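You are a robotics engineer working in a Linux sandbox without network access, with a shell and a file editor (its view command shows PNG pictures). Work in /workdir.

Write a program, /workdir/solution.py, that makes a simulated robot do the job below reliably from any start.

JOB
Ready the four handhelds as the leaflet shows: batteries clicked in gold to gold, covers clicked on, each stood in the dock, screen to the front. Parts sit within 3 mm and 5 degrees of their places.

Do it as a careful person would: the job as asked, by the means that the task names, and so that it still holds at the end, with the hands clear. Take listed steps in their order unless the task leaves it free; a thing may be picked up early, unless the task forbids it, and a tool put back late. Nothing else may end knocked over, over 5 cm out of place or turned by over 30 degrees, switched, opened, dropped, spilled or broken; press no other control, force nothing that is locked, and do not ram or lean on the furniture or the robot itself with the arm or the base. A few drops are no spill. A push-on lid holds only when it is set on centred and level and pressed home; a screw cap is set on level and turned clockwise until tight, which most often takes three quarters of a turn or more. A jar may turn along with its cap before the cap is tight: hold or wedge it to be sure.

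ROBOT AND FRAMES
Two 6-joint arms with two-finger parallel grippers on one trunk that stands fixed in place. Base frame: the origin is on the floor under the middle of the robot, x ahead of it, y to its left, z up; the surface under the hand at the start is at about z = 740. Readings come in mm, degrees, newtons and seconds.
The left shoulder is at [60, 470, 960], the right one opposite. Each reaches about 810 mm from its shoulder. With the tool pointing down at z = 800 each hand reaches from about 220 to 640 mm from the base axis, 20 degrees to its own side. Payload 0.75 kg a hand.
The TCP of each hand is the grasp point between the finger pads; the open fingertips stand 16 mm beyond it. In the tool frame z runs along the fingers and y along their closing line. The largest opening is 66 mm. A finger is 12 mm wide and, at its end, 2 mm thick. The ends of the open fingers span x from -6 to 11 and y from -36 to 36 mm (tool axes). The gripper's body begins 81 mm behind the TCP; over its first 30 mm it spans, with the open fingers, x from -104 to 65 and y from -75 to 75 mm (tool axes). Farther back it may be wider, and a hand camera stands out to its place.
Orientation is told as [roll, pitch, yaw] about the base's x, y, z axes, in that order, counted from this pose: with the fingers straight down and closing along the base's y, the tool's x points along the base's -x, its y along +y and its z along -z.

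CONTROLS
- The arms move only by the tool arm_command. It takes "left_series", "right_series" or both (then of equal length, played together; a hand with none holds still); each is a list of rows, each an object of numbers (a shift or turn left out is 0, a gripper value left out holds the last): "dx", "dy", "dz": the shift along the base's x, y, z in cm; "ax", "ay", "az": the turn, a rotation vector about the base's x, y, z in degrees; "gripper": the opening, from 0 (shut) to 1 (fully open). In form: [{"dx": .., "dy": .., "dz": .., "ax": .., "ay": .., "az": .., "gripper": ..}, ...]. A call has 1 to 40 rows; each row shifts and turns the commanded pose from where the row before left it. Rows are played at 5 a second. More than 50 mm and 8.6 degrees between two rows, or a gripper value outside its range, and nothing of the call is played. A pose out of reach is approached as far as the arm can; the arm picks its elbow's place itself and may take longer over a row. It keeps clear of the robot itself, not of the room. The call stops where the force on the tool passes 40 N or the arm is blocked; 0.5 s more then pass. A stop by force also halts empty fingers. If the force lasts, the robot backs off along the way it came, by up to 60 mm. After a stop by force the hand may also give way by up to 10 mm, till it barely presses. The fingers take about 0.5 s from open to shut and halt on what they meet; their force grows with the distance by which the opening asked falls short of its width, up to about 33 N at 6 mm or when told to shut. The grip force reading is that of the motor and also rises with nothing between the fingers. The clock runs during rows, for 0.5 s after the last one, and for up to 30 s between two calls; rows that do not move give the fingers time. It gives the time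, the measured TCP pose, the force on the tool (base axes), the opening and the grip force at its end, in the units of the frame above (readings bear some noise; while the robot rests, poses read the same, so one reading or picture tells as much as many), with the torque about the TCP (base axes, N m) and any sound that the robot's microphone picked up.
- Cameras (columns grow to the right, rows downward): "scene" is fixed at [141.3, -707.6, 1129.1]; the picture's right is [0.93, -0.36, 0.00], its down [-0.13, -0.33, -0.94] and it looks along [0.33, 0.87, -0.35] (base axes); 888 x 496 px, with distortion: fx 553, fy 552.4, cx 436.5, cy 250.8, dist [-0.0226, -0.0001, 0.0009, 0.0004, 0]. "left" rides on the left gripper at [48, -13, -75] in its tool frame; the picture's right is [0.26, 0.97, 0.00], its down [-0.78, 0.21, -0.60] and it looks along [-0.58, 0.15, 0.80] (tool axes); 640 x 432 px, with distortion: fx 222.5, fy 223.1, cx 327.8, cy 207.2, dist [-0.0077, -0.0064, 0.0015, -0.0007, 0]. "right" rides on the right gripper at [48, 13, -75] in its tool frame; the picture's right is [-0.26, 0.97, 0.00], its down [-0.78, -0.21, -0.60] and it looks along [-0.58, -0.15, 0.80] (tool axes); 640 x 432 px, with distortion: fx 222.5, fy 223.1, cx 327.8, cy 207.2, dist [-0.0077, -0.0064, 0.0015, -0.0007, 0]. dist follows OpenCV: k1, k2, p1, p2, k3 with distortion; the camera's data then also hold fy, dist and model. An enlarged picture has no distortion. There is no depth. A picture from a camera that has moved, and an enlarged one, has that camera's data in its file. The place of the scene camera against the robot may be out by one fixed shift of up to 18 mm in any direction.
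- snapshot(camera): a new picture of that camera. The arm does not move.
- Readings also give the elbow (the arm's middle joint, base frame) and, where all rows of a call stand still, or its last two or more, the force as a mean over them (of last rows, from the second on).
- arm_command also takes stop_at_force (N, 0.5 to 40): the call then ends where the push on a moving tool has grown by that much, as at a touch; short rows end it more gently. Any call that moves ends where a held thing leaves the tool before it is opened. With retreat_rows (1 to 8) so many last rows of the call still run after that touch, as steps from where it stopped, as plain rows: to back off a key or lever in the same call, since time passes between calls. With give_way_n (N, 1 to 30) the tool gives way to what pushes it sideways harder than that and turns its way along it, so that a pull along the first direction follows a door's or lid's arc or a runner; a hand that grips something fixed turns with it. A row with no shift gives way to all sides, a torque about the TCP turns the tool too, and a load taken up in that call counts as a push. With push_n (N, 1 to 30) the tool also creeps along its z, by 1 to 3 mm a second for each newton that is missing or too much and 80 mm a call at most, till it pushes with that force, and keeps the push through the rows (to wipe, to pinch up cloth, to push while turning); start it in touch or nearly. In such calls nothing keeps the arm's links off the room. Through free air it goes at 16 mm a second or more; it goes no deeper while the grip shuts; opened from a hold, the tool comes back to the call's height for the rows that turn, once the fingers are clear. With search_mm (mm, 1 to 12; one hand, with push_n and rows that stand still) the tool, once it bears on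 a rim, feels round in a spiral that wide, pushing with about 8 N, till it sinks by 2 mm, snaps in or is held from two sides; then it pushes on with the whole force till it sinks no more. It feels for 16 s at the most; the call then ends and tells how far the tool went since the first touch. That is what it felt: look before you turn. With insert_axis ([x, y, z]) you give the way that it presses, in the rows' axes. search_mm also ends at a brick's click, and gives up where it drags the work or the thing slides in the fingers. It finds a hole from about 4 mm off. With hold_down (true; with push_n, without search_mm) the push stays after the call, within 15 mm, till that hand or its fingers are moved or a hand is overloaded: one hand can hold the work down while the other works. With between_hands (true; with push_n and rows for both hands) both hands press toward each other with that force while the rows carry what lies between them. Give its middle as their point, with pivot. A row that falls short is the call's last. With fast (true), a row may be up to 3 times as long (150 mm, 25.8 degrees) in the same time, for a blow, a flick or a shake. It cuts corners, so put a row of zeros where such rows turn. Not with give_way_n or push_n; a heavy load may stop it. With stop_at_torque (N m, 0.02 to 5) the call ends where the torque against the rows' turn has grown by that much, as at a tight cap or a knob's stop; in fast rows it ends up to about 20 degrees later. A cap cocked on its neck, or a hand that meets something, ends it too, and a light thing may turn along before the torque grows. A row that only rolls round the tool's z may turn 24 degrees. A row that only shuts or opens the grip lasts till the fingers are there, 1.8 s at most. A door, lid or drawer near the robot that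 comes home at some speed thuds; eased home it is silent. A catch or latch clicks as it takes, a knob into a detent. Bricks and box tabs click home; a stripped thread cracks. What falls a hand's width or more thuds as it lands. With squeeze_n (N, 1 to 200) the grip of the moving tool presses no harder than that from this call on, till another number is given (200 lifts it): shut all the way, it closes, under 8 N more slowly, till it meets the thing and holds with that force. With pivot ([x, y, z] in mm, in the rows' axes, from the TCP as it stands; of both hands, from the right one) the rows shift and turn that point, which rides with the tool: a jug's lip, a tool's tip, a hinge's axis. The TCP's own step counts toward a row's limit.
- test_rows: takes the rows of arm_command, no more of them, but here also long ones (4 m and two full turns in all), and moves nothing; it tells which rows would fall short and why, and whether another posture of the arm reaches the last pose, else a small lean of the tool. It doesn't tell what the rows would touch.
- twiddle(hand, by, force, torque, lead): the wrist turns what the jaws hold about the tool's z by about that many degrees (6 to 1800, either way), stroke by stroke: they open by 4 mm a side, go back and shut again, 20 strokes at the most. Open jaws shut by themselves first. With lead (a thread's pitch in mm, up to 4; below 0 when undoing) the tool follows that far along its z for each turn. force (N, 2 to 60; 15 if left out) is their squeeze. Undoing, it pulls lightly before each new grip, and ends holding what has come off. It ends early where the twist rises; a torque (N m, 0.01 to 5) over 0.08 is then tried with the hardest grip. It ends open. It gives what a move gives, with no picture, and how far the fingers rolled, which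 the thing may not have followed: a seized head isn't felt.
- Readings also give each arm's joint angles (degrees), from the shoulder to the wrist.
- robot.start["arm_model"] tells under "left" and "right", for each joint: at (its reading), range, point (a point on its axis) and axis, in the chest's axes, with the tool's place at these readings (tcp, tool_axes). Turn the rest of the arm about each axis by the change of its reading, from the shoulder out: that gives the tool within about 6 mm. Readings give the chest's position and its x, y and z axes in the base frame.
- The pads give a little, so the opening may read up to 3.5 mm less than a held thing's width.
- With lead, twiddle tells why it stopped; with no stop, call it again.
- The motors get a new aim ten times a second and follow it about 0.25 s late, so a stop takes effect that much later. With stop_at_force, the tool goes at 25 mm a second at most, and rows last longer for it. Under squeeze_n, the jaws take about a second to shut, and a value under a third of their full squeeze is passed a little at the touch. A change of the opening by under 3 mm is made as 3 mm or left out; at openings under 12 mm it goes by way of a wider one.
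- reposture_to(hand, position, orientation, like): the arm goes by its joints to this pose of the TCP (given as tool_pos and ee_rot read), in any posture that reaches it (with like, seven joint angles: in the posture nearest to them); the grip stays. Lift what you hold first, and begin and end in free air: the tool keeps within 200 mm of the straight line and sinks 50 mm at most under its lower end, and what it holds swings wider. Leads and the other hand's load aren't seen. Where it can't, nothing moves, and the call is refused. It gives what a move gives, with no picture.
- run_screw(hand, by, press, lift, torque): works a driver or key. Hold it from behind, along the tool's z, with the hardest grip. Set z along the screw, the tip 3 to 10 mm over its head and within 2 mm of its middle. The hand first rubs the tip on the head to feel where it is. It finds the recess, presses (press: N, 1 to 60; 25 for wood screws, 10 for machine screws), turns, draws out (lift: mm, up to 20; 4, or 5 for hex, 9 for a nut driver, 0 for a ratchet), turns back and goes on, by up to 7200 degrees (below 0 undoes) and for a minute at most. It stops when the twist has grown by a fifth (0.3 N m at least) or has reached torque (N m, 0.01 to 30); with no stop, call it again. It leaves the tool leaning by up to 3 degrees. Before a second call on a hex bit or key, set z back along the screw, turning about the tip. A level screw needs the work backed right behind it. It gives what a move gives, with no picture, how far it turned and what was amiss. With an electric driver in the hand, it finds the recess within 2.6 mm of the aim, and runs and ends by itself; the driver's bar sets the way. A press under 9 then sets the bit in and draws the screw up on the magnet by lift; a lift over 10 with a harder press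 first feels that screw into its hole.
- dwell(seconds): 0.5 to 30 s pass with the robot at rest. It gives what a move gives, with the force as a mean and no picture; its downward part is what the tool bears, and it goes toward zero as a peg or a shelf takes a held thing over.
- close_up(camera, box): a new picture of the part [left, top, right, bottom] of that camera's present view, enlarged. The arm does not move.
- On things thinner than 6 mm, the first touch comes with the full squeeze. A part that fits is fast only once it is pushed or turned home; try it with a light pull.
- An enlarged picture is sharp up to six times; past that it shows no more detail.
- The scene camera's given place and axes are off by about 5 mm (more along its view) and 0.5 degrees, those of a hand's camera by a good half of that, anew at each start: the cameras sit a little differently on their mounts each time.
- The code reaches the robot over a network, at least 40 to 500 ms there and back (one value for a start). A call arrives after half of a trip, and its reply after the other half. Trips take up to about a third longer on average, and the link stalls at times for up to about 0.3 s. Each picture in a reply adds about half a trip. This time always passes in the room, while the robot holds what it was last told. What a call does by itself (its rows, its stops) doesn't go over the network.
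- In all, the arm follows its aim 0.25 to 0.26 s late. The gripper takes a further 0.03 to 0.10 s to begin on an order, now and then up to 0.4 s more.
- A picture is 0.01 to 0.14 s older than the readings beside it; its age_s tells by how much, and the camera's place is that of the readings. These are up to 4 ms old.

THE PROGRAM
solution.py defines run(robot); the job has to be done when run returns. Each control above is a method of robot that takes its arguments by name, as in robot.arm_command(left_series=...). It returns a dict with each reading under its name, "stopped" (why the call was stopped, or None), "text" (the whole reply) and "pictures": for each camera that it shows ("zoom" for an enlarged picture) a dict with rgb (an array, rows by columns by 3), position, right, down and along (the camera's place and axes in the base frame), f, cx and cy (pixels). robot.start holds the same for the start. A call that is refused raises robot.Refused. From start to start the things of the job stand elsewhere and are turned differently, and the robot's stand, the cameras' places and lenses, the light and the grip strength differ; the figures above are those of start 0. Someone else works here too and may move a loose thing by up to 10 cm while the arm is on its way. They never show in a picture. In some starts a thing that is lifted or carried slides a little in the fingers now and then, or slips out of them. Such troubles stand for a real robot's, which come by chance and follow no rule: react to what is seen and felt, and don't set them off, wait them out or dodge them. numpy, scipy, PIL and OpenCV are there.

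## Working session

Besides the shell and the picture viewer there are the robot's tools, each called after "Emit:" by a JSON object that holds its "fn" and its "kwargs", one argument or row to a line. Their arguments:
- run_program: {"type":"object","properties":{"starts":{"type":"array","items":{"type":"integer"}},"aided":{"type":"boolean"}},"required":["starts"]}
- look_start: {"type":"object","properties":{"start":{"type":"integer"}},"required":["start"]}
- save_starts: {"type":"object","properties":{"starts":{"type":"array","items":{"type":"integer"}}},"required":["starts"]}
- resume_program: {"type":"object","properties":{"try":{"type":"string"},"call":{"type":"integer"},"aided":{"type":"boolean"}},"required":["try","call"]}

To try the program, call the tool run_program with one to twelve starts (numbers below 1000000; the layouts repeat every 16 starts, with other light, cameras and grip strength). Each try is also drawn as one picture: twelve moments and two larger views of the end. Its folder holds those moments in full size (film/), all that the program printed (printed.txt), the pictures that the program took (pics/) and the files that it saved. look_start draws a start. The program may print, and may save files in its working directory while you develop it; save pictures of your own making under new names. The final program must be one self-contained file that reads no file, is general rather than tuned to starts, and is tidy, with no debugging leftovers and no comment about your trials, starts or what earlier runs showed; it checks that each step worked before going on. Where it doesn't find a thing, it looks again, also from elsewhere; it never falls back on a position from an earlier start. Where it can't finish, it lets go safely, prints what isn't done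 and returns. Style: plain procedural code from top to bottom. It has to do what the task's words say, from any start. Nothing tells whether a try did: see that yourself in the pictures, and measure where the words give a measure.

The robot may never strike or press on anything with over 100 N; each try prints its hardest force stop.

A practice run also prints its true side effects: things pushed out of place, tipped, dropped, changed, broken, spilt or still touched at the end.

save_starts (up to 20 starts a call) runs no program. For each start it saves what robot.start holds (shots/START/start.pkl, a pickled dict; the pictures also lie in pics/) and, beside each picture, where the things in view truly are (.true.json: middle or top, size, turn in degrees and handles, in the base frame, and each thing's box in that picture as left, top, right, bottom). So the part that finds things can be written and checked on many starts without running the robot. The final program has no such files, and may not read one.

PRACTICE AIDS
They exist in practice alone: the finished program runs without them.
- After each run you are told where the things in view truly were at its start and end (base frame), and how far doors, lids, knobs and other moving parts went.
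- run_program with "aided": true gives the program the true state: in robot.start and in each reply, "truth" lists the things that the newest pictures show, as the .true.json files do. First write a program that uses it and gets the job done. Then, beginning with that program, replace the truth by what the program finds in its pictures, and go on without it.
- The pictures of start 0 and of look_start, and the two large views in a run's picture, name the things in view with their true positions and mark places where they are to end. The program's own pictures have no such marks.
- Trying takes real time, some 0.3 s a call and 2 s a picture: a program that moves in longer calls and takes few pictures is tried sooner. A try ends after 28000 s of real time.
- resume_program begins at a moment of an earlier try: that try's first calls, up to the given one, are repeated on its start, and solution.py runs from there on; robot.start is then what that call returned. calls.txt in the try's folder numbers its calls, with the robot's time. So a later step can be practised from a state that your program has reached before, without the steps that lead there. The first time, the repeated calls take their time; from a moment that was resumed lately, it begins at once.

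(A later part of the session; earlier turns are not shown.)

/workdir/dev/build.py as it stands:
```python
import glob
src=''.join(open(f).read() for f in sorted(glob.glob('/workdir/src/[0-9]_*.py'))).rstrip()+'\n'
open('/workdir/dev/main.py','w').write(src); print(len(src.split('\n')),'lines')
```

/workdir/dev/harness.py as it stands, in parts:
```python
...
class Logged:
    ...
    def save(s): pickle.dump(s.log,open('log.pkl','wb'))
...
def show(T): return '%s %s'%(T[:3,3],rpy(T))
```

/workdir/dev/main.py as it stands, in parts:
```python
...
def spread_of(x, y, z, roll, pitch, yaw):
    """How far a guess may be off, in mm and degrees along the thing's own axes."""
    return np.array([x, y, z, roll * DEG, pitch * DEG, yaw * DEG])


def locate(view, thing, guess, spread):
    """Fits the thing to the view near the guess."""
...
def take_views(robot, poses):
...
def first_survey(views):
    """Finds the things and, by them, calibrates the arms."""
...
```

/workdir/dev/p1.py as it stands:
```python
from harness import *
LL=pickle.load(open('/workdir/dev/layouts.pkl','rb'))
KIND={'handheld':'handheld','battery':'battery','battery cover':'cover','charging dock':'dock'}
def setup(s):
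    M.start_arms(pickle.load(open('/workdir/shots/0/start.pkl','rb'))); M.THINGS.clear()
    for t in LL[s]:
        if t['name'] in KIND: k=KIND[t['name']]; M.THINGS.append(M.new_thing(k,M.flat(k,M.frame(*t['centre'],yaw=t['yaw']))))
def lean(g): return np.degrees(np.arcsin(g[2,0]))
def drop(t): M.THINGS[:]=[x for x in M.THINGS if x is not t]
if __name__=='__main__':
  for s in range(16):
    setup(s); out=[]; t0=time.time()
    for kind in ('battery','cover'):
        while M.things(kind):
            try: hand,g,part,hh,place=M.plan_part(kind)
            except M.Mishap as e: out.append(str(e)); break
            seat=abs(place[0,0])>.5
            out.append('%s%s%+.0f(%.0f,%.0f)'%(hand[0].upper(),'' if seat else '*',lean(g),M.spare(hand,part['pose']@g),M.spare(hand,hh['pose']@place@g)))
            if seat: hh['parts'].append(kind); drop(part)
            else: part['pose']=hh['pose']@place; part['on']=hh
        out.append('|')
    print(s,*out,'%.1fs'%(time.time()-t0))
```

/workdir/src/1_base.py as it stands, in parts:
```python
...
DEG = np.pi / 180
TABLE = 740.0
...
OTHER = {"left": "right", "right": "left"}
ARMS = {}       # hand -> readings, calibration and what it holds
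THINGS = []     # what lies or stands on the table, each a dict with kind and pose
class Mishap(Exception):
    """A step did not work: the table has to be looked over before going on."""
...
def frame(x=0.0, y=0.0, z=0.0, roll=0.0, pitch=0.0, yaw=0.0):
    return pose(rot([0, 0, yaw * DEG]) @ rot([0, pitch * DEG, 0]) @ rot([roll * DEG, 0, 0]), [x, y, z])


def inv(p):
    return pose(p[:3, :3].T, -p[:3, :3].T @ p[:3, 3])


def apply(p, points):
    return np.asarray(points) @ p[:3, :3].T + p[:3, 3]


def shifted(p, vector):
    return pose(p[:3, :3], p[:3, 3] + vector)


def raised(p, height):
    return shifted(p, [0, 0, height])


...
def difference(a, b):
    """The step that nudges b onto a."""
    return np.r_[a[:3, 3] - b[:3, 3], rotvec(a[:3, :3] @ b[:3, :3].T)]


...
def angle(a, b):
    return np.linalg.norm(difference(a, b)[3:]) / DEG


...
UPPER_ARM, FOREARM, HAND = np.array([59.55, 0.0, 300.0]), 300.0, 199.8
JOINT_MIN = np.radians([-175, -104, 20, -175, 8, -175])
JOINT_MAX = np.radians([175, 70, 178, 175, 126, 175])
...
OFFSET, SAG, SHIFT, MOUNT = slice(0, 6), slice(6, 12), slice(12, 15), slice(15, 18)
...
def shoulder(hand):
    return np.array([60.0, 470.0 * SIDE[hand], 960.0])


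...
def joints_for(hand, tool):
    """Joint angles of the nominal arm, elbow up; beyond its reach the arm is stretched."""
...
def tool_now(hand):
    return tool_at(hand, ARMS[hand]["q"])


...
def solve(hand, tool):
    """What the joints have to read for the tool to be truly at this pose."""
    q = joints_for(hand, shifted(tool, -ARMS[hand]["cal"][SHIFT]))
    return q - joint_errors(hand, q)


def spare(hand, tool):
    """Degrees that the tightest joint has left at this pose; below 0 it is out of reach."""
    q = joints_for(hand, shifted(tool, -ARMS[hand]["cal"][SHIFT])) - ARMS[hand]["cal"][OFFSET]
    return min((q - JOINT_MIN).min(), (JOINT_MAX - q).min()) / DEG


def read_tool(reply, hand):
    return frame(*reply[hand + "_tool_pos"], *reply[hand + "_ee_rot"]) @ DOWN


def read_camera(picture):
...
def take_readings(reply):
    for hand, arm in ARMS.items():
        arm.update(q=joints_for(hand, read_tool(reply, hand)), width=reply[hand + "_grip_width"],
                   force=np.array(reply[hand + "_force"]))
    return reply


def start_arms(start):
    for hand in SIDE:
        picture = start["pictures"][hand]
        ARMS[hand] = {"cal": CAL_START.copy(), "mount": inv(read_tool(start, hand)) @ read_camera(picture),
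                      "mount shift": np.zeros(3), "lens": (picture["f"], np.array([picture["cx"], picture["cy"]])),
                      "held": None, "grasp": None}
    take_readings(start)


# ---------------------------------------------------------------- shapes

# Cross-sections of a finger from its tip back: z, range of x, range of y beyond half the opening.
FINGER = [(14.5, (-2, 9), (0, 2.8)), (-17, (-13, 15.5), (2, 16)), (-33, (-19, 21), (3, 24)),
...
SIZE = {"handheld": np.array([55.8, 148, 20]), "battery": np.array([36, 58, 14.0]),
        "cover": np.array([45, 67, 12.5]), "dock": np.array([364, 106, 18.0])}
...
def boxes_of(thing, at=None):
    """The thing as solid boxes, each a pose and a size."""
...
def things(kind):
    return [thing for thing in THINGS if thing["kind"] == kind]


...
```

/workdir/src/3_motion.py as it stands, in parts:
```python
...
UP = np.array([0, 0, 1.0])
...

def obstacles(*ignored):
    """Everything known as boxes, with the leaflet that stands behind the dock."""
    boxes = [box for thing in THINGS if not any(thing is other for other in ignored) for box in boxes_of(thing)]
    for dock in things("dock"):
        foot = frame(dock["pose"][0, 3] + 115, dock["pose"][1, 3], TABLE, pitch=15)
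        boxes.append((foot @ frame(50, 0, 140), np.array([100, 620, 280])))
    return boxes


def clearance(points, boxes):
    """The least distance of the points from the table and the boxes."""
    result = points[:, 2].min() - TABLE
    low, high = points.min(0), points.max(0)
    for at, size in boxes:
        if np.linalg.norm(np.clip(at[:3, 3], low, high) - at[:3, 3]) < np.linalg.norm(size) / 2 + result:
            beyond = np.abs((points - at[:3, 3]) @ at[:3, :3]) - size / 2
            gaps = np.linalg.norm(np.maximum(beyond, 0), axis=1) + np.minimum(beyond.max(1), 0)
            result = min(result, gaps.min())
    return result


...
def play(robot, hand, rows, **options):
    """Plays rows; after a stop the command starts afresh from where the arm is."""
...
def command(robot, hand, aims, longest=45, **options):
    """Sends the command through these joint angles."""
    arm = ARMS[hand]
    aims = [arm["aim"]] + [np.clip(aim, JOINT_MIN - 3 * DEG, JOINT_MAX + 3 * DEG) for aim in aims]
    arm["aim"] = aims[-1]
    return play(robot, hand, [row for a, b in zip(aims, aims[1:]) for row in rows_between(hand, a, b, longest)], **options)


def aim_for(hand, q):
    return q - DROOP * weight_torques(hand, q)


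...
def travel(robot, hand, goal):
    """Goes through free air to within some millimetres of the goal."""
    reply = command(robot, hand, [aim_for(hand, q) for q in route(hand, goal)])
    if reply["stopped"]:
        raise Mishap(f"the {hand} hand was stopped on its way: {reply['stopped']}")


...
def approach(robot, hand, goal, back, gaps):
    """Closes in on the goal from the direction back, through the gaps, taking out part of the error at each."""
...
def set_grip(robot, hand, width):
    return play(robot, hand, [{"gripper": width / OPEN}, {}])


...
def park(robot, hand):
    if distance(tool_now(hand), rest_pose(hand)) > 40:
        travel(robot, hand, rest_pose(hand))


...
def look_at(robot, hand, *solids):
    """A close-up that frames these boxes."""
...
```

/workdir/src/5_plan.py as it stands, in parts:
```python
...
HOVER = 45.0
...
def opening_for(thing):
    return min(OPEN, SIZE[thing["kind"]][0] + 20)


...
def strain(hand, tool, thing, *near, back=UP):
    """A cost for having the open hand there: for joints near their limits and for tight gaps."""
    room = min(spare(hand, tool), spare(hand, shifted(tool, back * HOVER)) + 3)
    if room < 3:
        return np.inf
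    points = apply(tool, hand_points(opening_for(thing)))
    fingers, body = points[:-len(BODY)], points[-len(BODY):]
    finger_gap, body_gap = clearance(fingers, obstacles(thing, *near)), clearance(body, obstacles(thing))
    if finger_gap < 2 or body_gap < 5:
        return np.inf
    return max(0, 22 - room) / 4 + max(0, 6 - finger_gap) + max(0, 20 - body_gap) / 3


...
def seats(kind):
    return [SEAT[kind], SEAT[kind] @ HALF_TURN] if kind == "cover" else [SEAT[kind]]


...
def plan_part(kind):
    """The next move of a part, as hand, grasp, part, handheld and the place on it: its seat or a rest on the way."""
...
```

```bash
cd /workdir && python3 - <<'E'
s=open('src/3_motion.py').read()
a=s.index('def obstacles('); b=s.index('def clearance(')
s=s[:a]+'''def obstacles(*ignored):
    return [box for thing in THINGS if not any(thing is other for other in ignored) for box in boxes_of(thing)]


def leaflet_zone():
    """The space behind the dock in which the leaflet stands."""
    feet = [frame(dock["pose"][0, 3] + 110, dock["pose"][1, 3], TABLE, pitch=15) for dock in things("dock")]
    return [(foot @ frame(100, 0, 140), np.array([200, 640, 280])) for foot in feet]


'''+s[b:]
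open('src/3_motion.py','w').write(s)
s=open('src/1_base.py').read()
a=s.index('def spare('); b=s.index('def read_tool(')
s=s[:a]+'''def spare(hand, tool):
    """Degrees left at the tightest joint, or mm left of the arm's length if that is less."""
    cal = ARMS[hand]["cal"]
    tool = shifted(tool, -cal[SHIFT])
    q = joints_for(hand, tool) - cal[OFFSET]
    length = np.linalg.norm(UPPER_ARM) + FOREARM - np.linalg.norm(apply(tool, [0, 0, -HAND]) - shoulder(hand))
    return min((q - JOINT_MIN).min() / DEG, (JOINT_MAX - q).min() / DEG, length)


'''+s[b:]
s=s.replace("[-175, -104, 20, -175, 8, -175]","[-175, -104, 16, -175, 8, -175]")
open('src/1_base.py','w').write(s)
s=open('src/5_plan.py').read()
s=s.replace('''    room = min(spare(hand, tool), spare(hand, shifted(tool, back * HOVER)) + 3)
    if room < 3:''','''    room = min(spare(hand, tool), spare(hand, shifted(tool, back * HOVER)) + 3)
    if room < 6:''')
s=s.replace('''    return max(0, 22 - room) / 4 + max(0, 6 - finger_gap) + max(0, 20 - body_gap) / 3
''','''    return (max(0, 24 - room) ** 2 / 40 + max(0, 6 - finger_gap) + max(0, 20 - body_gap) / 3
            + max(0, 5 - clearance(body, leaflet_zone())) / 4)
''')
open('src/5_plan.py','w').write(s)
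E
cat > src/6_steps.py <<'E'
# ---------------------------------------------------------------- handling things

ON_TABLE = spread_of(5, 5, 3, 0.7, 0.7, 4)
NEARLY = spread_of(2, 2, 1.5, 0.5, 0.5, 1.5)
IN_FINGERS = spread_of(1.5, 3, 2.5, 5, 2, 2)


def see(view, thing, spread):
    """Corrects the thing's pose from the view; tells whether it was found."""
    fit = locate(view, thing, thing["pose"], spread)
    if not fit["good"]:
        fit = locate(view, thing, thing["pose"], spread * 2.5)
    if fit["good"]:
        thing["pose"] = fit["pose"]
    return fit["good"]


def inspect(robot, hand, thing, spread, focus=None):
    """Looks at a thing, and at what the hand holds, and corrects their poses."""
    arm = ARMS[hand]
    held = [arm["held"]] if arm["held"] else []
    view = look_at(robot, hand, focus or boxes_of(thing)[0], *[boxes_of(load)[0] for load in held])
    for load in held:
        load["pose"] = tool_now(hand) @ inv(arm["grasp"])
        if not see(view, load, IN_FINGERS):
            raise Mishap(f"the {load['kind']} is not seen in the {hand} hand")
        arm["grasp"] = inv(load["pose"]) @ tool_now(hand)
    if not any(thing is load for load in held) and not see(view, thing, spread):
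        raise Mishap(f"the {thing['kind']} is not where it was")


def close_on(robot, hand, thing):
    set_grip(robot, hand, 0)
    arm = ARMS[hand]
    if abs(arm["width"] - SIZE[thing["kind"]][0] + 1) > 4:
        set_grip(robot, hand, opening_for(thing))
        raise Mishap(f"the {hand} hand did not get hold of the {thing['kind']}")
    arm.update(held=thing, grasp=inv(thing["pose"]) @ tool_now(hand))


def pick(robot, hand, thing, grasp):
    park(robot, OTHER[hand])
    set_grip(robot, hand, opening_for(thing))
    travel(robot, hand, raised(thing["pose"] @ grasp, HOVER + 10))
    inspect(robot, hand, thing, ON_TABLE)
    approach(robot, hand, thing["pose"] @ grasp, UP, (36, 24))
    inspect(robot, hand, thing, NEARLY)
    approach(robot, hand, thing["pose"] @ grasp, UP, (14, 7, 3, 0))
    close_on(robot, hand, thing)
    thing["from"], thing["on"] = thing["pose"], None
    back_off(robot, hand, UP * 22)
    inspect(robot, hand, thing, IN_FINGERS)


def back_off(robot, hand, shift):
    reply = command(robot, hand, [aim_for(hand, solve(hand, shifted(tool_now(hand), shift)))], longest=15)
    if reply["stopped"]:
        raise Mishap(f"the {hand} hand was stopped as it drew back: {reply['stopped']}")


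def release(robot, hand, back=UP):
    """Eases the push, opens and draws back."""
    arm = ARMS[hand]
    thing, arm["held"] = arm["held"], None
    command(robot, hand, [aim_for(hand, solve(hand, shifted(tool_now(hand), -back * 2)))])
    set_grip(robot, hand, opening_for(thing))
    back_off(robot, hand, back * HOVER)


def bring(robot, hand, handheld, place, gap):
    """Brings the held part over a place on the handheld, to within the gap."""
    arm = ARMS[hand]
    travel(robot, hand, raised(handheld["pose"] @ place @ arm["grasp"], gap + 30))
    for spread, gaps in ((ON_TABLE, (19, 12, 8)), (NEARLY, (5, 2.5, 0))):
        inspect(robot, hand, handheld, spread)
        approach(robot, hand, raised(handheld["pose"] @ place @ arm["grasp"], gap), UP, gaps)


def push(robot, hand, way, force, **options):
    """Presses along the way; tells whether it clicked."""
    reply = play(robot, hand, [{}] * 8, push_n=force, insert_axis=[float(v) for v in way], **options)
    return "snap" in reply["text"]


def fit_part(robot, hand, part, handheld, seat):
    bring(robot, hand, handheld, seat, {"battery": 6, "cover": 10}[part["kind"]])
    clicked = push(robot, hand, -UP, 22, search_mm=5)
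    print(clicked, ARMS[hand]["force"], (inv(handheld["pose"] @ seat) @ part["pose"])[:3, 3])
    release(robot, hand)
    forget(part)
    handheld["parts"].append(part["kind"])
    inspect(robot, hand, handheld, ON_TABLE)


def forget(thing):
    THINGS[:] = [other for other in THINGS if other is not thing]


def move_part(robot, kind):
    hand, grasp, part, handheld, place = plan_part(kind)
    pick(robot, hand, part, grasp)
    if any(angle(place, seat) < 1 for seat in seats(kind)):
        fit_part(robot, hand, part, handheld, place)
    else:
        bring(robot, hand, handheld, place, 0)
        release(robot, hand)
        part["on"] = handheld


E
python3 - <<'E'
s=open('/workdir/src/1_base.py').read()
s=s.replace('''    take_readings(start)


# ---------------------------------------------------------------- shapes''','''    take_readings(start)
    for hand, arm in ARMS.items():
        arm["aim"] = aim_for(hand, arm["q"])


# ---------------------------------------------------------------- shapes''')
open('/workdir/src/1_base.py','w').write(s)
s=open('/workdir/dev/harness.py').read()
s+='''
# ---- tracing
OUT=None; ROBOT=None; FITS=[]
def say(*a):
    import builtins; builtins.print(*a,file=OUT,flush=True)
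def true_of(thing):
    NAME={'handheld':'handheld','battery':'battery','cover':'battery cover','dock':'charging dock'}
    c=[x for x in ROBOT.truth or [] if x['name']==NAME[thing['kind']]]
    if not c: return ''
    c=min(c,key=lambda x:np.linalg.norm(np.array(x['centre'])-thing['pose'][:3,3])); return 'true %s yaw %s tilt %s'%(c['centre'],c['yaw'],c['tilt'])
def trace(robot):
    global OUT,ROBOT
    OUT=open('trace.txt','w'); ROBOT=robot; M.print=say; globals()['print']=say
    see0=M.see; look0=M.look
    def look(robot,hand,box):
        v=look0(robot,hand,box); v['n']=sum(x[0]=='close_up' for x in robot.log)-1; v['call']=robot.n; return v
    M.look=look
    def see(view,thing,spread,*a,**k):
        g=thing['pose']; last=[]; loc0=M.locate
        snap=copy.deepcopy((M.ARMS,M.THINGS,thing))
        def loc(*a,**k): f=loc0(*a,**k); last.append(f); return f
        M.locate=loc
        try: ok=see0(view,thing,spread,*a,**k)
        finally: M.locate=loc0
        d=M.inv(g)@last[-1]['pose']
        say('  see #%d'%view['call'],thing['kind'],thing['parts'],' '.join('%d/%.2f'%(f['count'],f['share']) for f in last),'moved',show(d),'at',show(thing['pose']),true_of(thing))
        FITS.append(dict(view={k:v for k,v in view.items() if k not in('image','free','sightings')},snap=snap,spread=spread,pose=last[-1]['pose'],ok=ok)); return ok
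    M.see=see
    app0=M.approach
    def app(robot,hand,goal,back,gaps,*a,**k):
        r=app0(robot,hand,goal,back,gaps,*a,**k); say('  approach',gaps,M.difference(M.tool_now(hand),M.shifted(goal,back*gaps[-1]))/np.repeat([1,M.DEG],3),'F',M.ARMS[hand]['force']); return r
    M.approach=app
    for name in ('move_part','move_handheld','pick','fit_part','release','press_home','hand_over','dock','recover','survey','set_down'):
        if hasattr(M,name): wrap(name)
def wrap(name):
    f=getattr(M,name)
    def g(robot,*a,**k):
        say('%s @%d t=%.0f'%(name,robot.n,robot.last['time']),*[x if isinstance(x,str) else x['kind']+str(x['pose'][:3,3]) if isinstance(x,dict) else show(x) if np.shape(x)==(4,4) else '' for x in a])
        if name in('move_part','move_handheld','recover'): pickle.dump((M.ARMS,M.THINGS),open('state%d.pkl'%robot.n,'wb'))
        return f(robot,*a,**k)
    setattr(M,name,g)
def restore(robot,folder,n):
    A,T=pickle.load(open('/workdir/%s/state%d.pkl'%(folder,n),'rb')); M.ARMS.update(A); M.THINGS[:]=T; robot.n=n
    if 'left_tool_pos' not in robot.last: robot.last=dict(robot.last,time=0)
def finish(robot):
    robot.save(); pickle.dump(FITS,open('fits.pkl','wb'))
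'''
open('/workdir/dev/harness.py','w').write(s)
E
python3 dev/build.py; cat > solution.py <<'E'
import sys; sys.path.insert(0,'/workdir/dev')
from harness import *
import harness as H
def run(robot):
    robot=Logged(robot); trace(robot)
    try:
        M.start_arms(robot.start)
        M.first_survey(M.take_views(robot,M.SURVEY))
        for t in M.THINGS: say(t['kind'],show(t['pose']),true_of(t))
        for kind in ('battery','cover'):
            while M.things(kind): M.move_part(robot,kind)
    except Exception: say(traceback.format_exc()); print('failed',robot.n)
    finally: finish(robot)
E
cd dev; python3 p1.py
```

```text
1042 lines
0 L-0(27,38) L-0(25,26) L-0(21,25) L+30(9,15) | R+10(18,26) R*-0(33,23) L+10(20,39) R*-0(28,23) L+10(20,26) R*+20(16,30) L+10(20,29) | 7.8s
1 L-0(34,33) L-0(19,34) L+10(25,23) L*+10(22,27) R-0(30,38) | R-0(33,38) R+10(26,26) R+10(30,12) R*-0(29,30) L-0(21,33) | 7.9s
2 L-0(34,38) L-0(26,22) L-0(20,30) L*-0(24,23) R-0(20,33) | R-0(31,33) R-10(22,21) R*-0(28,20) L-0(23,30) R*-0(29,20) L-0(23,38) | 7.9s
3 L-0(25,22) L-0(21,37) L*-0(36,23) R+10(23,30) L*-0(20,23) R+10(23,33) | R-0(33,38) R-0(23,30) R+10(31,17) R*+10(33,23) L-0(23,37) | 7.5s
4 L-0(34,37) L-0(28,28) L+10(31,40) L*+10(20,29) R+10(24,34) | R-0(30,38) R+10(34,19) R*+10(35,24) L-0(29,30) R*+10(38,24) L-0(29,37) | 8.2s
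5 L-0(33,38) L-0(25,34) L+10(30,22) L*+10(28,24) R-0(24,36) | R-0(32,35) R-0(22,24) R*-0(32,24) L+10(24,36) R*-0(20,24) L+10(24,34) | 8.2s
6 L-0(29,34) L-0(26,30) L+10(26,14) L*+20(11,23) R-0(25,33) | R-0(26,33) R-0(33,23) R+10(33,13) R*-0(24,25) L+10(18,39) | 7.4s
7 L-0(29,36) L-0(36,21) L+20(40,11) L*-0(29,23) R+10(24,30) | R-0(24,38) R-0(20,31) R+10(23,20) R*+10(29,24) L-0(23,36) | 7.5s
8 L-0(24,37) L-0(21,29) L+10(20,17) L*+10(39,23) R-0(28,34) | R-0(35,26) R-0(26,34) R+20(36,15) R*-0(20,27) L+10(23,40) | 6.9s
9 L-0(23,36) L-0(32,22) L+10(30,12) L*-0(26,23) R+10(21,41) | R-0(32,33) R-0(19,31) R+10(26,17) R*+10(32,21) L-0(23,36) | 7.7s
10 L-0(29,31) L+10(32,11) L*-0(26,32) R+10(16,41) no battery can be brought to a handheld | R-0(34,30) R-0(19,35) R+10(30,27) R-20(19,12) | 6.6s
11 L-0(25,38) L-0(23,31) L+10(31,17) L*-10(26,23) R-0(28,33) | R-0(32,26) R-0(24,33) R*-0(26,28) L-10(23,29) R*+10(26,32) L-10(23,34) | 8.4s
12 L-0(33,38) L-0(26,27) L+10(32,23) L-28(17,15) | R-0(35,18) R*-0(30,18) L+30(7,28) R*-10(13,25) L+30(7,27) no cover can be brought to a handheld | 6.2s
13 L-0(27,35) L+10(28,23) L*-0(32,20) R+20(20,26) L*+10(11,26) R+20(20,29) | R-0(25,37) R-0(23,23) R+20(27,14) R*+20(40,20) L-0(20,36) | 7.0s
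14 L-0(22,26) L-0(35,21) L+20(29,11) L-0(16,34) | R-0(29,30) R+10(39,19) R*+10(28,24) L-0(22,26) R*+10(40,24) L-0(22,34) | 7.4s
15 L-0(24,36) L+10(24,28) L*-0(22,27) R+10(24,40) L+20(10,12) | R-0(25,31) R-0(36,31) R+10(21,19) R*+10(28,24) L-0(26,35) | 7.7s
```

Emit:
{"fn": "run_program", "kwargs": {
  "starts": [1,9],
  "aided": true
}}

```text
start 1: the program ran to its end; ended at 413 s after 276 calls; force stops 0; side effects: none; picture: runs/018_start1/film.png
truly, at the start (base frame, mm): charging dock middle [492.0, -13.0, 771.0], turned -98.0 degrees; handheld middle [283.0, 168.0, 750.0], turned -82.0 degrees; handheld middle [268.0, 69.0, 750.0], turned -97.0 degrees; handheld middle [267.0, -26.0, 750.0], turned -99.0 degrees; handheld middle [310.0, -139.0, 750.0], turned -91.0 degrees; battery middle [468.0, 310.0, 747.0], turned -147.0 degrees; battery cover middle [229.0, -252.0, 746.0], turned -73.0 degrees; battery middle [244.0, 254.0, 747.0], turned 115.0 degrees; battery cover middle [252.0, -338.0, 746.0], turned -74.0 degrees; battery middle [284.0, 331.0, 747.0], turned 124.0 degrees; battery cover middle [348.0, -226.0, 746.0], turned -89.0 degrees; battery middle [274.0, 429.0, 747.0], turned -49.0 degrees; battery cover middle [487.0, -328.0, 746.0], turned 40.0 degrees; leaflet middle [731.0, 87.0, 873.0], turned -78.0 degrees
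truly, at the end (base frame, mm): charging dock middle [492.0, -13.0, 771.0], turned -98.0 degrees; handheld middle [286.0, 167.0, 750.0], turned -82.0 degrees; handheld middle [270.0, 78.0, 750.0], turned -96.0 degrees; handheld middle [266.0, -24.0, 750.0], turned -106.0 degrees; handheld middle [308.0, -133.0, 750.0], turned -90.0 degrees; battery middle [314.0, -133.0, 762.0], turned -90.0 degrees; battery cover middle [276.0, 77.0, 768.0], turned 84.0 degrees; battery middle [276.0, 77.0, 762.0], turned -96.0 degrees; battery cover middle [314.0, -133.0, 766.0], turned 89.0 degrees; battery middle [272.0, -25.0, 762.0], turned -106.0 degrees; battery cover middle [274.0, -26.0, 780.0], turned -13.0 degrees; battery middle [292.0, 168.0, 762.0], turned -82.0 degrees; battery cover middle [272.0, -26.0, 768.0], turned -105.0 degrees
failed 276

start 9: the program ran to its end; ended at 217 s after 99 calls; force stops 0; side effects: hh cell2 is still touched; picture: runs/018_start9/film.png
truly, at the start (base frame, mm): charging dock middle [513.0, -15.0, 771.0], turned -83.0 degrees; handheld middle [318.0, 117.0, 750.0], turned -101.0 degrees; handheld middle [343.0, 23.0, 750.0], turned -88.0 degrees; handheld middle [307.0, -63.0, 750.0], turned -99.0 degrees; handheld middle [303.0, -180.0, 750.0], turned -101.0 degrees; battery middle [255.0, 221.0, 747.0], turned 172.0 degrees; battery cover middle [302.0, -280.0, 746.0], turned 83.0 degrees; battery middle [369.0, 221.0, 747.0], turned 167.0 degrees; battery cover middle [282.0, -401.0, 746.0], turned -56.0 degrees; battery middle [514.0, 273.0, 747.0], turned -63.0 degrees; battery cover middle [556.0, -276.0, 746.0], turned -164.0 degrees; battery middle [380.0, 355.0, 747.0], turned 99.0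 degrees; battery cover middle [510.0, -433.0, 746.0], turned -85.0 degrees
truly, at the end (base frame, mm): charging dock middle [512.0, -77.0, 771.0], turned -79.0 degrees; handheld middle [305.0, 123.0, 750.0], turned -101.0 degrees; handheld middle [354.0, 31.0, 750.0], turned -87.0 degrees; handheld middle [307.0, -63.0, 750.0], turned -99.0 degrees; handheld middle [303.0, -180.0, 750.0], turned -101.0 degrees; battery middle [360.0, 31.0, 762.0], turned -87.0 degrees; battery cover middle [302.0, -280.0, 746.0], turned 83.0 degrees; battery middle [369.0, 221.0, 747.0], turned 167.0 degrees; battery cover middle [282.0, -401.0, 746.0], turned -56.0 degrees; battery middle [483.0, 117.0, 783.0], turned -78.0 degrees; battery cover middle [557.0, -288.0, 746.0], turned -169.0 degrees; battery middle [310.0, 122.0, 762.0], turned -101.0 degrees; battery cover middle [510.0, -433.0, 746.0], turned -85.0 degrees; leaflet middle [790.0, -81.0, 873.0], turned -96.0 degrees
failed 99
```

```bash
cd /workdir && tail -n +14 runs/018_start1/trace.txt | cut -c1-230 | sed 's/  */ /g' | head -150
```

```text
move_part @30 t=47 battery
pick @30 t=47 left battery[249.1 255.9 747. ] [ 0. -3. 15.5] [180. 0. 90.]
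 see #34 battery [] 112/0.92 moved [-0.2 0.5 -0. ] [ 0.2 -0.3 -0.2] at [248.7 255.5 747. ] [ 0.2 -0.3 114.8] true [244.0, 254.0, 747.0] yaw 115.0 tilt 0
 approach (36, 24) [-0.2 -0.4 -1.5 0.1 0.1 0.3] F [ 0.6 -0.4 2.2]
 see #37 battery [] 112/0.92 moved [ 0.2 0.2 -0.2] [-0. -0.1 0. ] at [248.5 255.6 746.7] [ 0.2 -0.4 114.8] true [244.0, 254.0, 747.0] yaw 115.0 tilt 0
 approach (14, 7, 3, 0) [-1.8 0.9 -0.5 0.2 0.3 -0.1] F [-1.8 2. 2.4]
 see #44 battery [] 101/0.92 moved [2. 0.4 0.2] [-0. -0.9 0.1] at [244.8 260.9 763. ] [ 0.4 -2.2 115. ] true [241.0, 259.0, 763.0] yaw 115.0 tilt 2
fit_part @44 t=76 left battery[244.8 260.9 763. ] handheld[273.2 70.2 750. ] [ 0. 6. 12.] [0. 0. 0.]
 see #46 battery [] 103/0.94 moved [-0.1 -0.1 -0.1] [-0.1 -0.1 -0.1] at [280. 72.3 798.2] [ 0.1 -0.7 -96.3] true [276.0, 70.0, 797.0] yaw -96.0 tilt 1
 see #46 handheld [] 78/0.99 moved [-0.2 -1.1 0.8] [ 0. -0.1 -0.1] at [272.2 70.5 750.8] [ 0. -0.1 -96.8] true [268.0, 69.0, 750.0] yaw -97.0 tilt 0
 approach (19, 12, 8) [ 1.9 -3.1 0.8 -0.4 -0.3 -0.2] F [-0.2 -0.7 1.9]
 see #50 battery [] 105/0.96 moved [-0.2 0.6 0.8] [0.7 0.5 0.1] at [279.5 68.1 778.6] [ 1.1 0.1 -97. ] true [275.0, 66.0, 777.0] yaw -97.0 tilt 1
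 see #50 handheld [] 93/1.00 moved [-0. -0.2 -0.1] [-0. -0.1 -0. ] at [272. 70.6 750.7] [ -0. -0.2 -96.8] true [268.0, 69.0, 750.0] yaw -97.0 tilt 0
 approach (5, 2.5, 0) [-0.8 -0.5 0.1 -0.1 -0.2 -0.1] F [ 0.5 -2.1 0.6]
 >> 54 stopped in row 8 (left hand): it sank and bears again, or is held from two sides; the commanded pose is now the measured one ['the left tool went since the first touch: [-0.2, -0.2, -1.3]', 'heard: snap', 'stopped in row 
True [-1.9 2.3 -0.5] [1.1 0.1 0.2]
release @54 t=93 left
 see #58 handheld ['battery'] 264/0.99 moved [-0.2 -1.8 0.1] [-0. -0.4 -0.1] at [270.2 71. 750.8] [ -0.1 -0.6 -96.9] true [266.0, 69.0, 750.0] yaw -97.0 tilt 0
move_part @58 t=97 battery
pick @58 t=97 left battery[279.6 430.9 747. ] [ 0. 4.9 15.6] [-180. -10. -90.]
 see #61 battery [] 116/0.95 moved [-1.3 -1.1 -1.4] [-0.2 0.7 -0.1] at [277.9 431.1 745.6] [ -0.2 0.7 -49.3] true [274.0, 429.0, 747.0] yaw -49.0 tilt 0
 approach (36, 24) [ 0.8 -0.9 1. 0.3 -0.3 0.3] F [ 0.6 -1. 1.8]
 see #64 battery [] 116/0.95 moved [ 0. -0.4 0.1] [-0.1 0.1 0. ] at [277.6 430.9 745.7] [ -0.3 0.8 -49.3] true [274.0, 429.0, 747.0] yaw -49.0 tilt 0
 approach (14, 7, 3, 0) [-2.3 1.3 0.4 0.1 0.2 0.3] F [-1.6 0. 1.8]
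 see #71 battery [] 103/0.94 moved [-2.4 -0.9 -0.3] [-0.4 0.1 0.1] at [272.7 428.7 772.9] [ -2. 2.2 -49.1] true [269.0, 426.0, 775.0] yaw -49.0 tilt 2
fit_part @71 t=115 left battery[272.7 428.7 772.9] handheld[287.4 170.2 750. ] [ 0. 6. 12.] [0. 0. 0.]
 see #73 battery [] 101/0.93 moved [-0. -0.1 -0.2] [ 0.3 -0.7 0.1] at [293.9 168.3 807.8] [ -0.5 0.2 -82.6] true [289.0, 166.0, 808.0] yaw -83.0 tilt 0
 see #73 handheld [] 97/1.00 moved [0.3 0. 0.1] [-0.4 0. 0. ] at [287.5 169.9 750.1] [ -0.4 0. -82.4] true [283.0, 168.0, 750.0] yaw -82.0 tilt 0
 approach (19, 12, 8) [ 0. -1.2 0.2 0.1 -0.1 0.1] F [ 1. -2. 1.2]
 see #77 battery [] 103/0.95 moved [ 0.1 -0.2 0.5] [-0.8 -0.3 -0. ] at [293.1 169.5 776.8] [ -1. -0.3 -82.3] true [289.0, 168.0, 777.0] yaw -82.0 tilt 0
 see #77 handheld [] 104/1.00 moved [ 0. -0.1 0.2] [-0.2 -0.1 0.1] at [287.3 169.8 750.3] [ -0.6 -0.1 -82.4] true [283.0, 168.0, 750.0] yaw -82.0 tilt 0
 approach (5, 2.5, 0) [ 1.2 -0. 0.1 -0.1 -0.1 -0.1] F [ 0.6 -0.4 1.9]
 >> 81 stopped in row 8 (left hand): it sank and bears again, or is held from two sides; the commanded pose is now the measured one ['the left tool went since the first touch: [0.3, 0.2, -0.9]', 'heard: snap', 'stopped in row 8 
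True [-0.6 -0.4 -0.7] [ 0.3 1.7 -0.4]
release @81 t=125 left
 see #85 handheld ['battery'] 260/0.97 moved [ 1.4 3.2 -0. ] [0.3 0.3 0.1] at [290.7 168.9 750.3] [ -0.3 0.3 -82.3] true [286.0, 167.0, 750.0] yaw -82.0 tilt 0
move_part @85 t=129 battery
pick @85 t=129 left battery[289.3 332.9 747. ] [ 0. -4.9 15.6] [180. -10. 90.]
 see #88 battery [] 116/0.95 moved [ 0.7 0.8 -0.7] [ 0.2 -0.3 -0.2] at [288.3 333. 746.3] [ 0.2 -0.3 124. ] true [284.0, 331.0, 747.0] yaw 124.0 tilt 0
 approach (36, 24) [ 2.1 -1.2 1.9 -0.4 -0.5 -0. ] F [ 1.4 -1.8 2.8]
 see #91 battery [] 110/0.95 moved [ 0.2 0.2 -0.1] [ 0.2 -0.1 0. ] at [288. 333.1 746.2] [ 0.4 -0.4 124. ] true [284.0, 331.0, 747.0] yaw 124.0 tilt 0
 approach (14, 7, 3, 0) [-0.7 -0.1 -0.3 -0. 0.2 0.2] F [ 1. -0.1 1.2]
 see #98 battery [] 102/0.94 moved [ 0.1 1. -0. ] [ 0.8 -0.1 -0. ] at [287.7 332.8 770.8] [ 0.9 -0.1 124.1] true [284.0, 330.0, 772.0] yaw 124.0 tilt 0
fit_part @98 t=141 left battery[287.7 332.8 770.8] handheld[271.8 -25.5 750. ] [ 0. 6. 12.] [0. 0. 0.]
 see #100 battery [] 103/1.00 moved [-0.1 -0. -0. ] [-0.8 -0.5 -0.3] at [280.9 -27.9 810.1] [ -1.3 0.1 -98.3] true [277.0, -30.0, 809.0] yaw -98.0 tilt 2
 see #100 handheld [] 79/1.00 moved [-0.7 -1.3 1. ] [ 0. -0.1 -0.2] at [270.7 -24.6 751. ] [ 0. -0.1 -98.8] true [267.0, -26.0, 750.0] yaw -99.0 tilt 0
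 approach (19, 12, 8) [ 0.6 -0.4 -0.8 -0.2 0. -0.3] F [ 0.6 -1.4 1.2]
 see #104 battery [] 107/1.00 moved [-0.1 0.4 0.7] [1.1 0.2 0.2] at [276.3 -24.8 777. ] [ 1.1 0. -98.9] true [272.0, -27.0, 776.0] yaw -99.0 tilt 1
 see #104 handheld [] 126/1.00 moved [ 0. -0.1 -0.1] [ 0. -0.1 -0.1] at [270.6 -24.6 751. ] [ 0.1 -0.2 -98.9] true [267.0, -26.0, 750.0] yaw -99.0 tilt 0
 approach (5, 2.5, 0) [-2.5 0.5 -0.5 0.2 -0.1 0.1] F [-3.5 7.9 2.5]
 >> 108 stopped in row 8 (left hand): it sank and bears again, or is held from two sides; the commanded pose is now the measured one ['the left tool went since the first touch: [4.1, -4.8, -4.2]', 'heard: snap', 'stopped in row 
True [-1.1 -1.6 0.8] [ 5.3 4.4 -1.2]
release @108 t=162 left
 see #112 handheld ['battery'] 268/1.00 moved [5.7 2.2 0.2] [-0.3 -0.5 0. ] at [271.9 -30.6 751.2] [ -0.3 -0.7 -98.9] true [268.0, -32.0, 750.0] yaw -99.0 tilt 0
move_part @112 t=166 battery
pick @112 t=166 left battery[473.9 311.3 747. ] [ 0. -3. 15.5] [180. 0. 90.]
 see #116 battery [] 115/0.94 moved [ 0.7 -2.3 -1.7] [-0.1 -0.3 0.1] at [472. 312.9 745.3] [ -0.1 -0.3 -147.5] true [468.0, 310.0, 747.0] yaw -147.0 tilt 0
 approach (36, 24) [ 1.8 -1.2 -0.1 -0.4 -0.3 -0.2] F [ 2.1 -0.7 2.2]
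 see #119 battery [] 115/0.94 moved [ 0. 0.1 -0.2] [-0.1 -0.1 -0. ] at [472.1 312.8 745.1] [ -0.2 -0.3 -147.5] true [468.0, 310.0, 747.0] yaw -147.0 tilt 0
 approach (14, 7, 3, 0) [-1.8 1.1 -0.2 0.1 0.2 -0. ] F [-4.4 1.8 2.5]
 see #126 battery [] 103/0.94 moved [1.2 1.3 0.1] [ 0.1 -0.2 0.2] at [468.4 308.6 773.5] [ -0.5 -2.3 -146.9] true [465.0, 305.0, 775.0] yaw -147.0 tilt 2
 see #128 battery [] 108/0.99 moved [0. 0.2 0.5] [-0.3 -0.6 0.1] at [277.6 -34.4 826.3] [ 1.6 -2.2 171.3] true [272.0, -37.0, 825.0] yaw 171.0 tilt 2
 see #128 handheld ['battery'] 136/0.91 moved [-1.3 0.6 -0.2] [-0.6 0.8 0.1] at [272.7 -29.4 751. ] [ -0.8 0.1 -98.7] true [268.0, -32.0, 750.0] yaw -99.0 tilt 0
 approach (19, 12, 8) [-0.2 1.7 -2.7 0.5 0.4 0.1] F [-1.8 6.8 1.6]
 see #132 battery [] 105/0.97 moved [-0. 0.1 0.4] [-0.1 -0.7 -0.1] at [278.7 -27.4 782. ] [ -0.6 -1.9 171.3] true [274.0, -30.0, 781.0] yaw 171.0 tilt 1
 see #132 handheld ['battery'] 123/0.89 moved [-0.1 0. -0.1] [0.2 0.4 0.1] at [272.7 -29.3 750.8] [ -0.6 0.5 -98.6] true [268.0, -32.0, 750.0] yaw -99.0 tilt 0
 approach (5, 2.5, 0) [ 0.4 -1.1 2.1 -0.3 0. -0.1] F [-1.4 3.7 1.8]
release @135 t=197 left
move_part @138 t=201 battery
pick @138 t=201 right battery[279.2 -31.6 778.9] [ 0. -3. 15.5] [180. 0. 90.]
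 see #142 battery [] 113/0.93 moved [-0.8 5.1 -0.5] [0.3 0.3 3. ] at [279.3 -36.8 778.3] [ 0.1 -0.3 174.2] true [275.0, -38.0, 776.0] yaw 174.0 tilt 0
 approach (36, 24) [ 0.7 2.3 -0.6 0.2 -0.2 -0.4] F [0.3 2.1 2.5]
 see #145 battery [] 113/0.93 moved [ 0.4 0.3 -0.7] [0.1 0.1 0.2] at [278.8 -37.1 777.6] [ 0.2 -0.2 174.4] true [275.0, -38.0, 776.0] yaw 174.0 tilt 0
 approach (14, 7, 3, 0) [-0.3 -0.2 0.3 0.1 -0.1 0. ] F [0.3 1.3 1.8]
 see #152 battery [] 102/0.93 moved [ 0.2 -0. 0. ] [ 0.1 0.4 -0. ] at [276.6 -43.5 788.5] [ 2.1 -0.4 174.3] true [272.0, -44.0, 787.0] yaw 174.0 tilt 2
fit_part @152 t=219 right battery[276.6 -43.5 788.5] handheld[ 315.5 -139. 750. ] [ 0. 6. 12.] [0. 0. 0.]
 see #154 battery [] 97/0.88 moved [-0.1 0.1 -0.1] [-0.5 -0.3 -0.1] at [ 320.7 -137. 790.9] [ -0.2 -0.6 -90.6] true [316.0, -138.0, 790.0] yaw -91.0 tilt 1
 see #154 handheld [] 92/1.00 moved [-1. -1.2 0.8] [-0.5 -0. 0. ] at [ 314.3 -137.9 750.8] [ -0.5 -0. -90.6] true [310.0, -139.0, 750.0] yaw -91.0 tilt 0
 approach (19, 12, 8) [ 0.1 0.3 -1.1 0.2 -0.2 0.2] F [0.3 0.4 1.7]
 see #158 battery [] 107/0.98 moved [0.1 0.2 0.3] [-0. -0.3 0.1] at [ 322.2 -138. 775.6] [ -0.2 -0.1 -90.4] true [318.0, -139.0, 775.0] yaw -91.0 tilt 0
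 see #158 handheld [] 111/1.00 moved [-0.1 -0.2 0.2] [ 0.1 0.1 -0.1] at [ 314.1 -137.8 751. ] [ -0.4 0.1 -90.7] true [310.0, -139.0, 750.0] yaw -91.0 tilt 0
 approach (5, 2.5, 0) [-0.2 -0.2 -0. 0. 0.1 -0. ] F [0.5 0.3 2.3]
 >> 162 stopped in row 8 (right hand): it sank and bears again, or is held from two sides; the commanded pose is now the measured one ['the right tool went since the first touch: [0.3, 0.2, -1.1]', 'heard: snap', 'stopped in row
True [1.1 0.5 0.8] [-1. 1. -0.1]
release @162 t=231 right
 see #166 handheld ['battery'] 267/0.98 moved [-0.8 2.2 -0. ] [-0.1 0.1 -0.1] at [ 316.3 -137. 750.9] [ -0.5 0.2 -90.9] true [312.0, -138.0, 750.0] yaw -91.0 tilt 0
move_part @166 t=235 cover
pick @166 t=235 right cover[ 493.3 -328.4 746.2] [ 0. 3. 12.5] [-180. 0. -90.]
 see #169 cover [] 156/1.00 moved [-0.7 1.8 -1.4] [0.2 0.1 0.2] at [ 491.6 -327.5 744.9] [ 0.2 0.1 40.3] true [487.0, -328.0, 746.0] yaw 40.0 tilt 0
 approach (36, 24) [ 1.3 2.3 -1.3 0.2 -0.4 -0. ] F [-0.4 0.1 1.2]
 see #172 cover [] 156/1.00 moved [-0. 0.1 -0.3] [ 0. 0.1 -0. ] at [ 491.5 -327.4 744.5] [ 0.2 0.2 40.3] true [487.0, -328.0, 746.0] yaw 40.0 tilt 0
 approach (14, 7, 3, 0) [-2.1 -0.2 -1.7 0. 0.5 0. ] F [-2.5 0.3 2.2]
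 see #179 cover [] 143/1.00 moved [-1.3 0.8 0.2] [ 0.1 0.1 -0.1] at [ 490.7 -327.5 767.6] [-0.1 0.5 40.2] true [486.0, -328.0, 769.0] yaw 40.0 tilt 0
fit_part @179 t=248 right cover[ 490.7 -327.5 767.6] handheld[272.7 -29.3 750.8] [ 0. 6. 16.3] [0. 0. 0.]
 see #181 cover [] 142/1.00 moved [ 0.1 0.1 -0.2] [-0. -0.1 -0.1] at [283. -21.5 823.1] [ -1. 0.2 -98.3] true [279.0, -22.0, 822.0] yaw -98.0 tilt 1
 see #181 handheld ['battery'] 67/1.00 moved [ 1.7 -0.9 1.9] [-0.2 0. 0. ] at [271.5 -30.8 752.7] [ -0.8 0.6 -98.6] true [268.0, -32.0, 750.0] yaw -99.0 tilt 0
 approach (19, 12, 8) [ 0.1 0. 0.3 0.1 -0.1 -0.3] F [0.2 1.5 2.5]
 see #185 cover [] 141/0.99 moved [-0.1 -0.1 0.1] [ 0. -0. 0.1] at [278. -31.5 787.3] [ -0.7 0.7 -99. ] true [274.0, -33.0, 786.0] yaw -99.0 tilt 1
 see #185 handheld ['battery'] 82/1.00 moved [ 0.2 -0.3 -0.6] [ 0.3 -0.1 -0.1] at [271.2 -30.9 752.1] [ -0.5 0.5 -98.7] true [268.0, -32.0, 750.0] yaw -99.0 tilt 0
 approach (5, 2.5, 0) [-0. -3.6 -1.6 -0.6 0.2 -0.1] F [-3. -5.1 2.4]
 >> 189 None ['the right tool went since the first touch: [-5.4, 8.3, -0.1]']
False [-6. -8.8 9.3] [-8.5 -6. 0.1]
release @189 t=277 right
 see #193 handheld ['battery', 'cover'] 120/0.45 258/0.99 moved [-21.1 -1.9 -0. ] [ 0.1 1.2 -0.5] at [272.5 -9.8 752.3] [ -0.4 1.7 -99.2] true [269.0, -11.0, 750.0] yaw -99.0 tilt 0
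move_part @193 t=282 cover
pick @193 t=282 right cover[ 257.5 -339.1 746.2] [ 0. -4.9 12.6] [180. -10. 90.]
 see #196 cover [] 156/1.00 moved [1.2 1.4 0.5] [ 0.4 -0.1 0.1] at [ 255.8 -338.3 746.7] [ 0.4 -0.1 106.1] true [252.0, -338.0, 746.0] yaw -74.0 tilt 0
 approach (36, 24) [ 3.4 2.4 4.1 0.3 -1. -0.1] F [0.2 0.7 3.3]
 see #199 cover [] 150/1.00 moved [ 0.1 0.1 -0.4] [ 0.2 -0. -0. ] at [ 255.7 -338.2 746.3] [ 0.6 -0.1 106.1] true [252.0, -338.0, 746.0] yaw -74.0 tilt 0
 approach (14, 7, 3, 0) [-2.3 -1.5 -0.3 -0.3 0.6 -0. ] F [-4.3 -1.7 2.2]
 see #206 cover [] 138/1.00 moved [-1.4 0.5 0.1] [ 0.1 -0.1 0.1] at [ 256.2 -331.7 758.9] [ 2.3 0.7 106.4] true [252.0, -332.0, 759.0] yaw -74.0 tilt 2
fit_part @206 t=294 right cover[ 256.2 -331.7 758.9] handheld[ 316.3 -137. 750.9] [ 0. 6. 16.3] [0. 0. 0.]
 see #208 cover [] 137/1.00 moved [-0. 0. -0.1] [-0.2 0.3 -0. ] at [ 328. -128.7 802.7] [ 0. 1.6 -91.3] true [323.0, -130.0, 802.0] yaw 89.0 tilt 2
 see #208 handheld ['battery'] 81/1.00 moved [-0.1 -0.1 0.2] [ 0.1 -0. -0. ] at [ 316.2 -137. 751.1] [ -0.4 0.2 -90.9] true [312.0, -138.0, 750.0] yaw -91.0 tilt 0
 approach (19, 12, 8) [ 0.1 2.1 0.9 0.1 -0.2 0. ] F [ 1.8 -0.6 2.3]
 see #212 cover [] 137/1.00 moved [-0. 0. 0.] [ 0. -0. 0.] at [ 323.5 -135.3 785.9] [ -0.2 0.1 -90.8] true [319.0, -137.0, 785.0] yaw 89.0 tilt 0
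 see #212 handheld ['battery'] 96/1.00 moved [-0.3 -0.3 -0.1] [ 0. -0. -0.] at [ 315.9 -136.7 751. ] [ -0.4 0.1 -90.9] true [312.0, -138.0, 750.0] yaw -91.0 tilt 0
 approach (5, 2.5, 0) [-2.3 0.1 -1.1 -0.1 0.3 -0.2] F [-1.2 -0.2 2.2]
 >> 216 stopped in row 8 (right hand): it sank and bears again, or is held from two sides; the commanded pose is now the measured one ['the right tool went since the first touch: [-4.4, 4.3, -1.9]', 'heard: snap', 'stopped in ro
True [-0.5 -1.1 0.7] [-6. -5.4 -1.1]
release @216 t=318 right
 see #220 handheld ['battery', 'cover'] 299/0.99 moved [-5.3 -4.1 0. ] [-0.2 0.1 0.9] at [ 311.9 -131.3 751.1] [ -0.6 0.2 -90. ] true [308.0, -133.0, 750.0] yaw -90.0 tilt 0
move_part @220 t=323 cover
pick @220 t=323 right cover[ 234.2 -252.6 746.2] [ 0. -4.9 12.6] [180. -10. 90.]
 see #223 cover [] 150/1.00 moved [1.7 0.9 1. ] [ 0.5 -0. 0. ] at [ 232.9 -251.2 747.3] [ 0.5 -0. 107. ] true [229.0, -252.0, 746.0] yaw -73.0 tilt 0
 approach (36, 24) [ 1.3 0.5 0.8 -0.1 -0.4 -0.4] F [-0.2 1. 2.3]
 see #226 cover [] 150/1.00 moved [ 0.1 0.6 -0. ] [ 0.1 -0.1 0.1] at [ 232.3 -251.2 747.2] [ 0.6 -0.1 107.1] true [229.0, -252.0, 746.0] yaw -73.0 tilt 0
 approach (14, 7, 3, 0) [-2.2 -2.1 -0.6 -0.5 0.5 -0. ] F [-3. -2.6 3.1]
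 see #233 cover [] 136/0.99 moved [-1.7 0.3 -0.3] [ 0. -0.4 0.1] at [ 233.5 -253.5 772.6] [ 2. 0.8 107. ] true [230.0, -254.0, 772.0] yaw -73.0 tilt 2
fit_part @233 t=338 right cover[ 233.5 -253.5 772.6] handheld[270.2 71. 750.8] [ 0. 6. 16.3] [0. 0. 0.]
 see #235 cover [] 137/1.00 moved [-0.1 -0. -0. ] [-0.5 0.3 -0.1] at [281.1 72.8 822.6] [ 0.1 1.4 -97.6] true [277.0, 72.0, 820.0] yaw 82.0 tilt 1
 see #235 handheld ['battery'] 64/1.00 moved [ 0.7 -0.1 1.6] [-0.1 0.2 0.2] at [270. 70.4 752.4] [ -0.2 -0.4 -96.7] true [266.0, 69.0, 750.0] yaw -97.0 tilt 0
 approach (19, 12, 8) [ 0. 1.6 0.4 0.3 -0.1 0.2] F [-0.2 1.5 1.7]
 see #239 cover [] 136/1.00 moved [ 0. 0. -0.1] [0.2 0.2 0. ] at [277.4 71.1 786.9] [ 0.2 0. -96.5] true [273.0, 70.0, 785.0] yaw 83.0 tilt 1
 see #239 handheld ['battery'] 93/0.98 moved [-0.1 -0.2 -0.1] [-0.2 0.1 -0. ] at [269.8 70.5 752.3] [ -0.3 -0.3 -96.7] true [266.0, 69.0, 750.0] yaw -97.0 tilt 0
 approach (5, 2.5, 0) [-2.2 -0.7 -1.6 -0.5 0.1 0.2] F [ -4.1 -13.1 3.3]
 >> 243 None ['the right tool went since the first touch: [-0.9, 2.3, -0.2]']
False [ 1.4 12.8 8.3] [-5.5 -2.2 0.6]
release @243 t=368 right
 see #247 handheld ['battery', 'cover'] 260/0.93 moved [-8.9 2.5 0.5] [0.1 0. 1.1] at [273.3 79. 752.7] [ -0.2 -0.2 -95.7] true [270.0, 78.0, 750.0] yaw -96.0 tilt 0
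move_part @247 t=372 cover
pick @247 t=372 right cover[ 353.8 -226.8 746.2] [ 0. -3. 12.5] [180. 0. 90.]
 see #250 cover [] 156/1.00 moved [ 1.1 1.5 -0.2] [0.5 0. 0. ] at [ 352.3 -225.8 746. ] [ 0.5 0. 91.3] true [348.0, -226.0, 746.0] yaw -89.0 tilt 0
 approach (36, 24) [ 4.6 2. 8.2 0.5 -0.9 -0.1] F [ 1.3 -0.5 2.2]
 see #253 cover [] 156/1.00 moved [-0.1 0.1 0. ] [-0.2 0.1 0.1] at [ 352.2 -225.8 746.1] [ 0.3 0.1 91.4] true [348.0, -226.0, 746.0] yaw -89.0 tilt 0
 approach (14, 7, 3, 0) [-1.6 -1.3 -1.6 -0.3 0.4 -0. ] F [-2.5 -3.2 1.9]
 see #260 cover [] 143/1.00 moved [-1.2 0.5 0. ] [ 0.2 -0. -0.1] at [ 357.6 -234.1 751.7] [ 1.9 1.5 91.2] true [354.0, -235.0, 752.0] yaw -89.0 tilt 2
 see #262 cover [] 133/0.94 moved [0.2 0.1 0.2] [-0. -0.3 0.1] at [286.5 -18.8 804.9] [ -1.4 0.3 170.5] true [282.0, -20.0, 804.0] yaw -10.0 tilt 2
 see #262 handheld ['battery', 'cover'] 148/0.93 moved [14. -2.3 0. ] [ 0.7 -0.4 -6.1] at [268. -23.3 751.9] [ 0.1 1.2 -105.3] true [264.0, -25.0, 750.0] yaw -106.0 tilt 0
 approach (19, 12, 8) [ 1.9 -0.1 -0.4 -0.2 0.1 0.3] F [2.5 4. 0.1]
```

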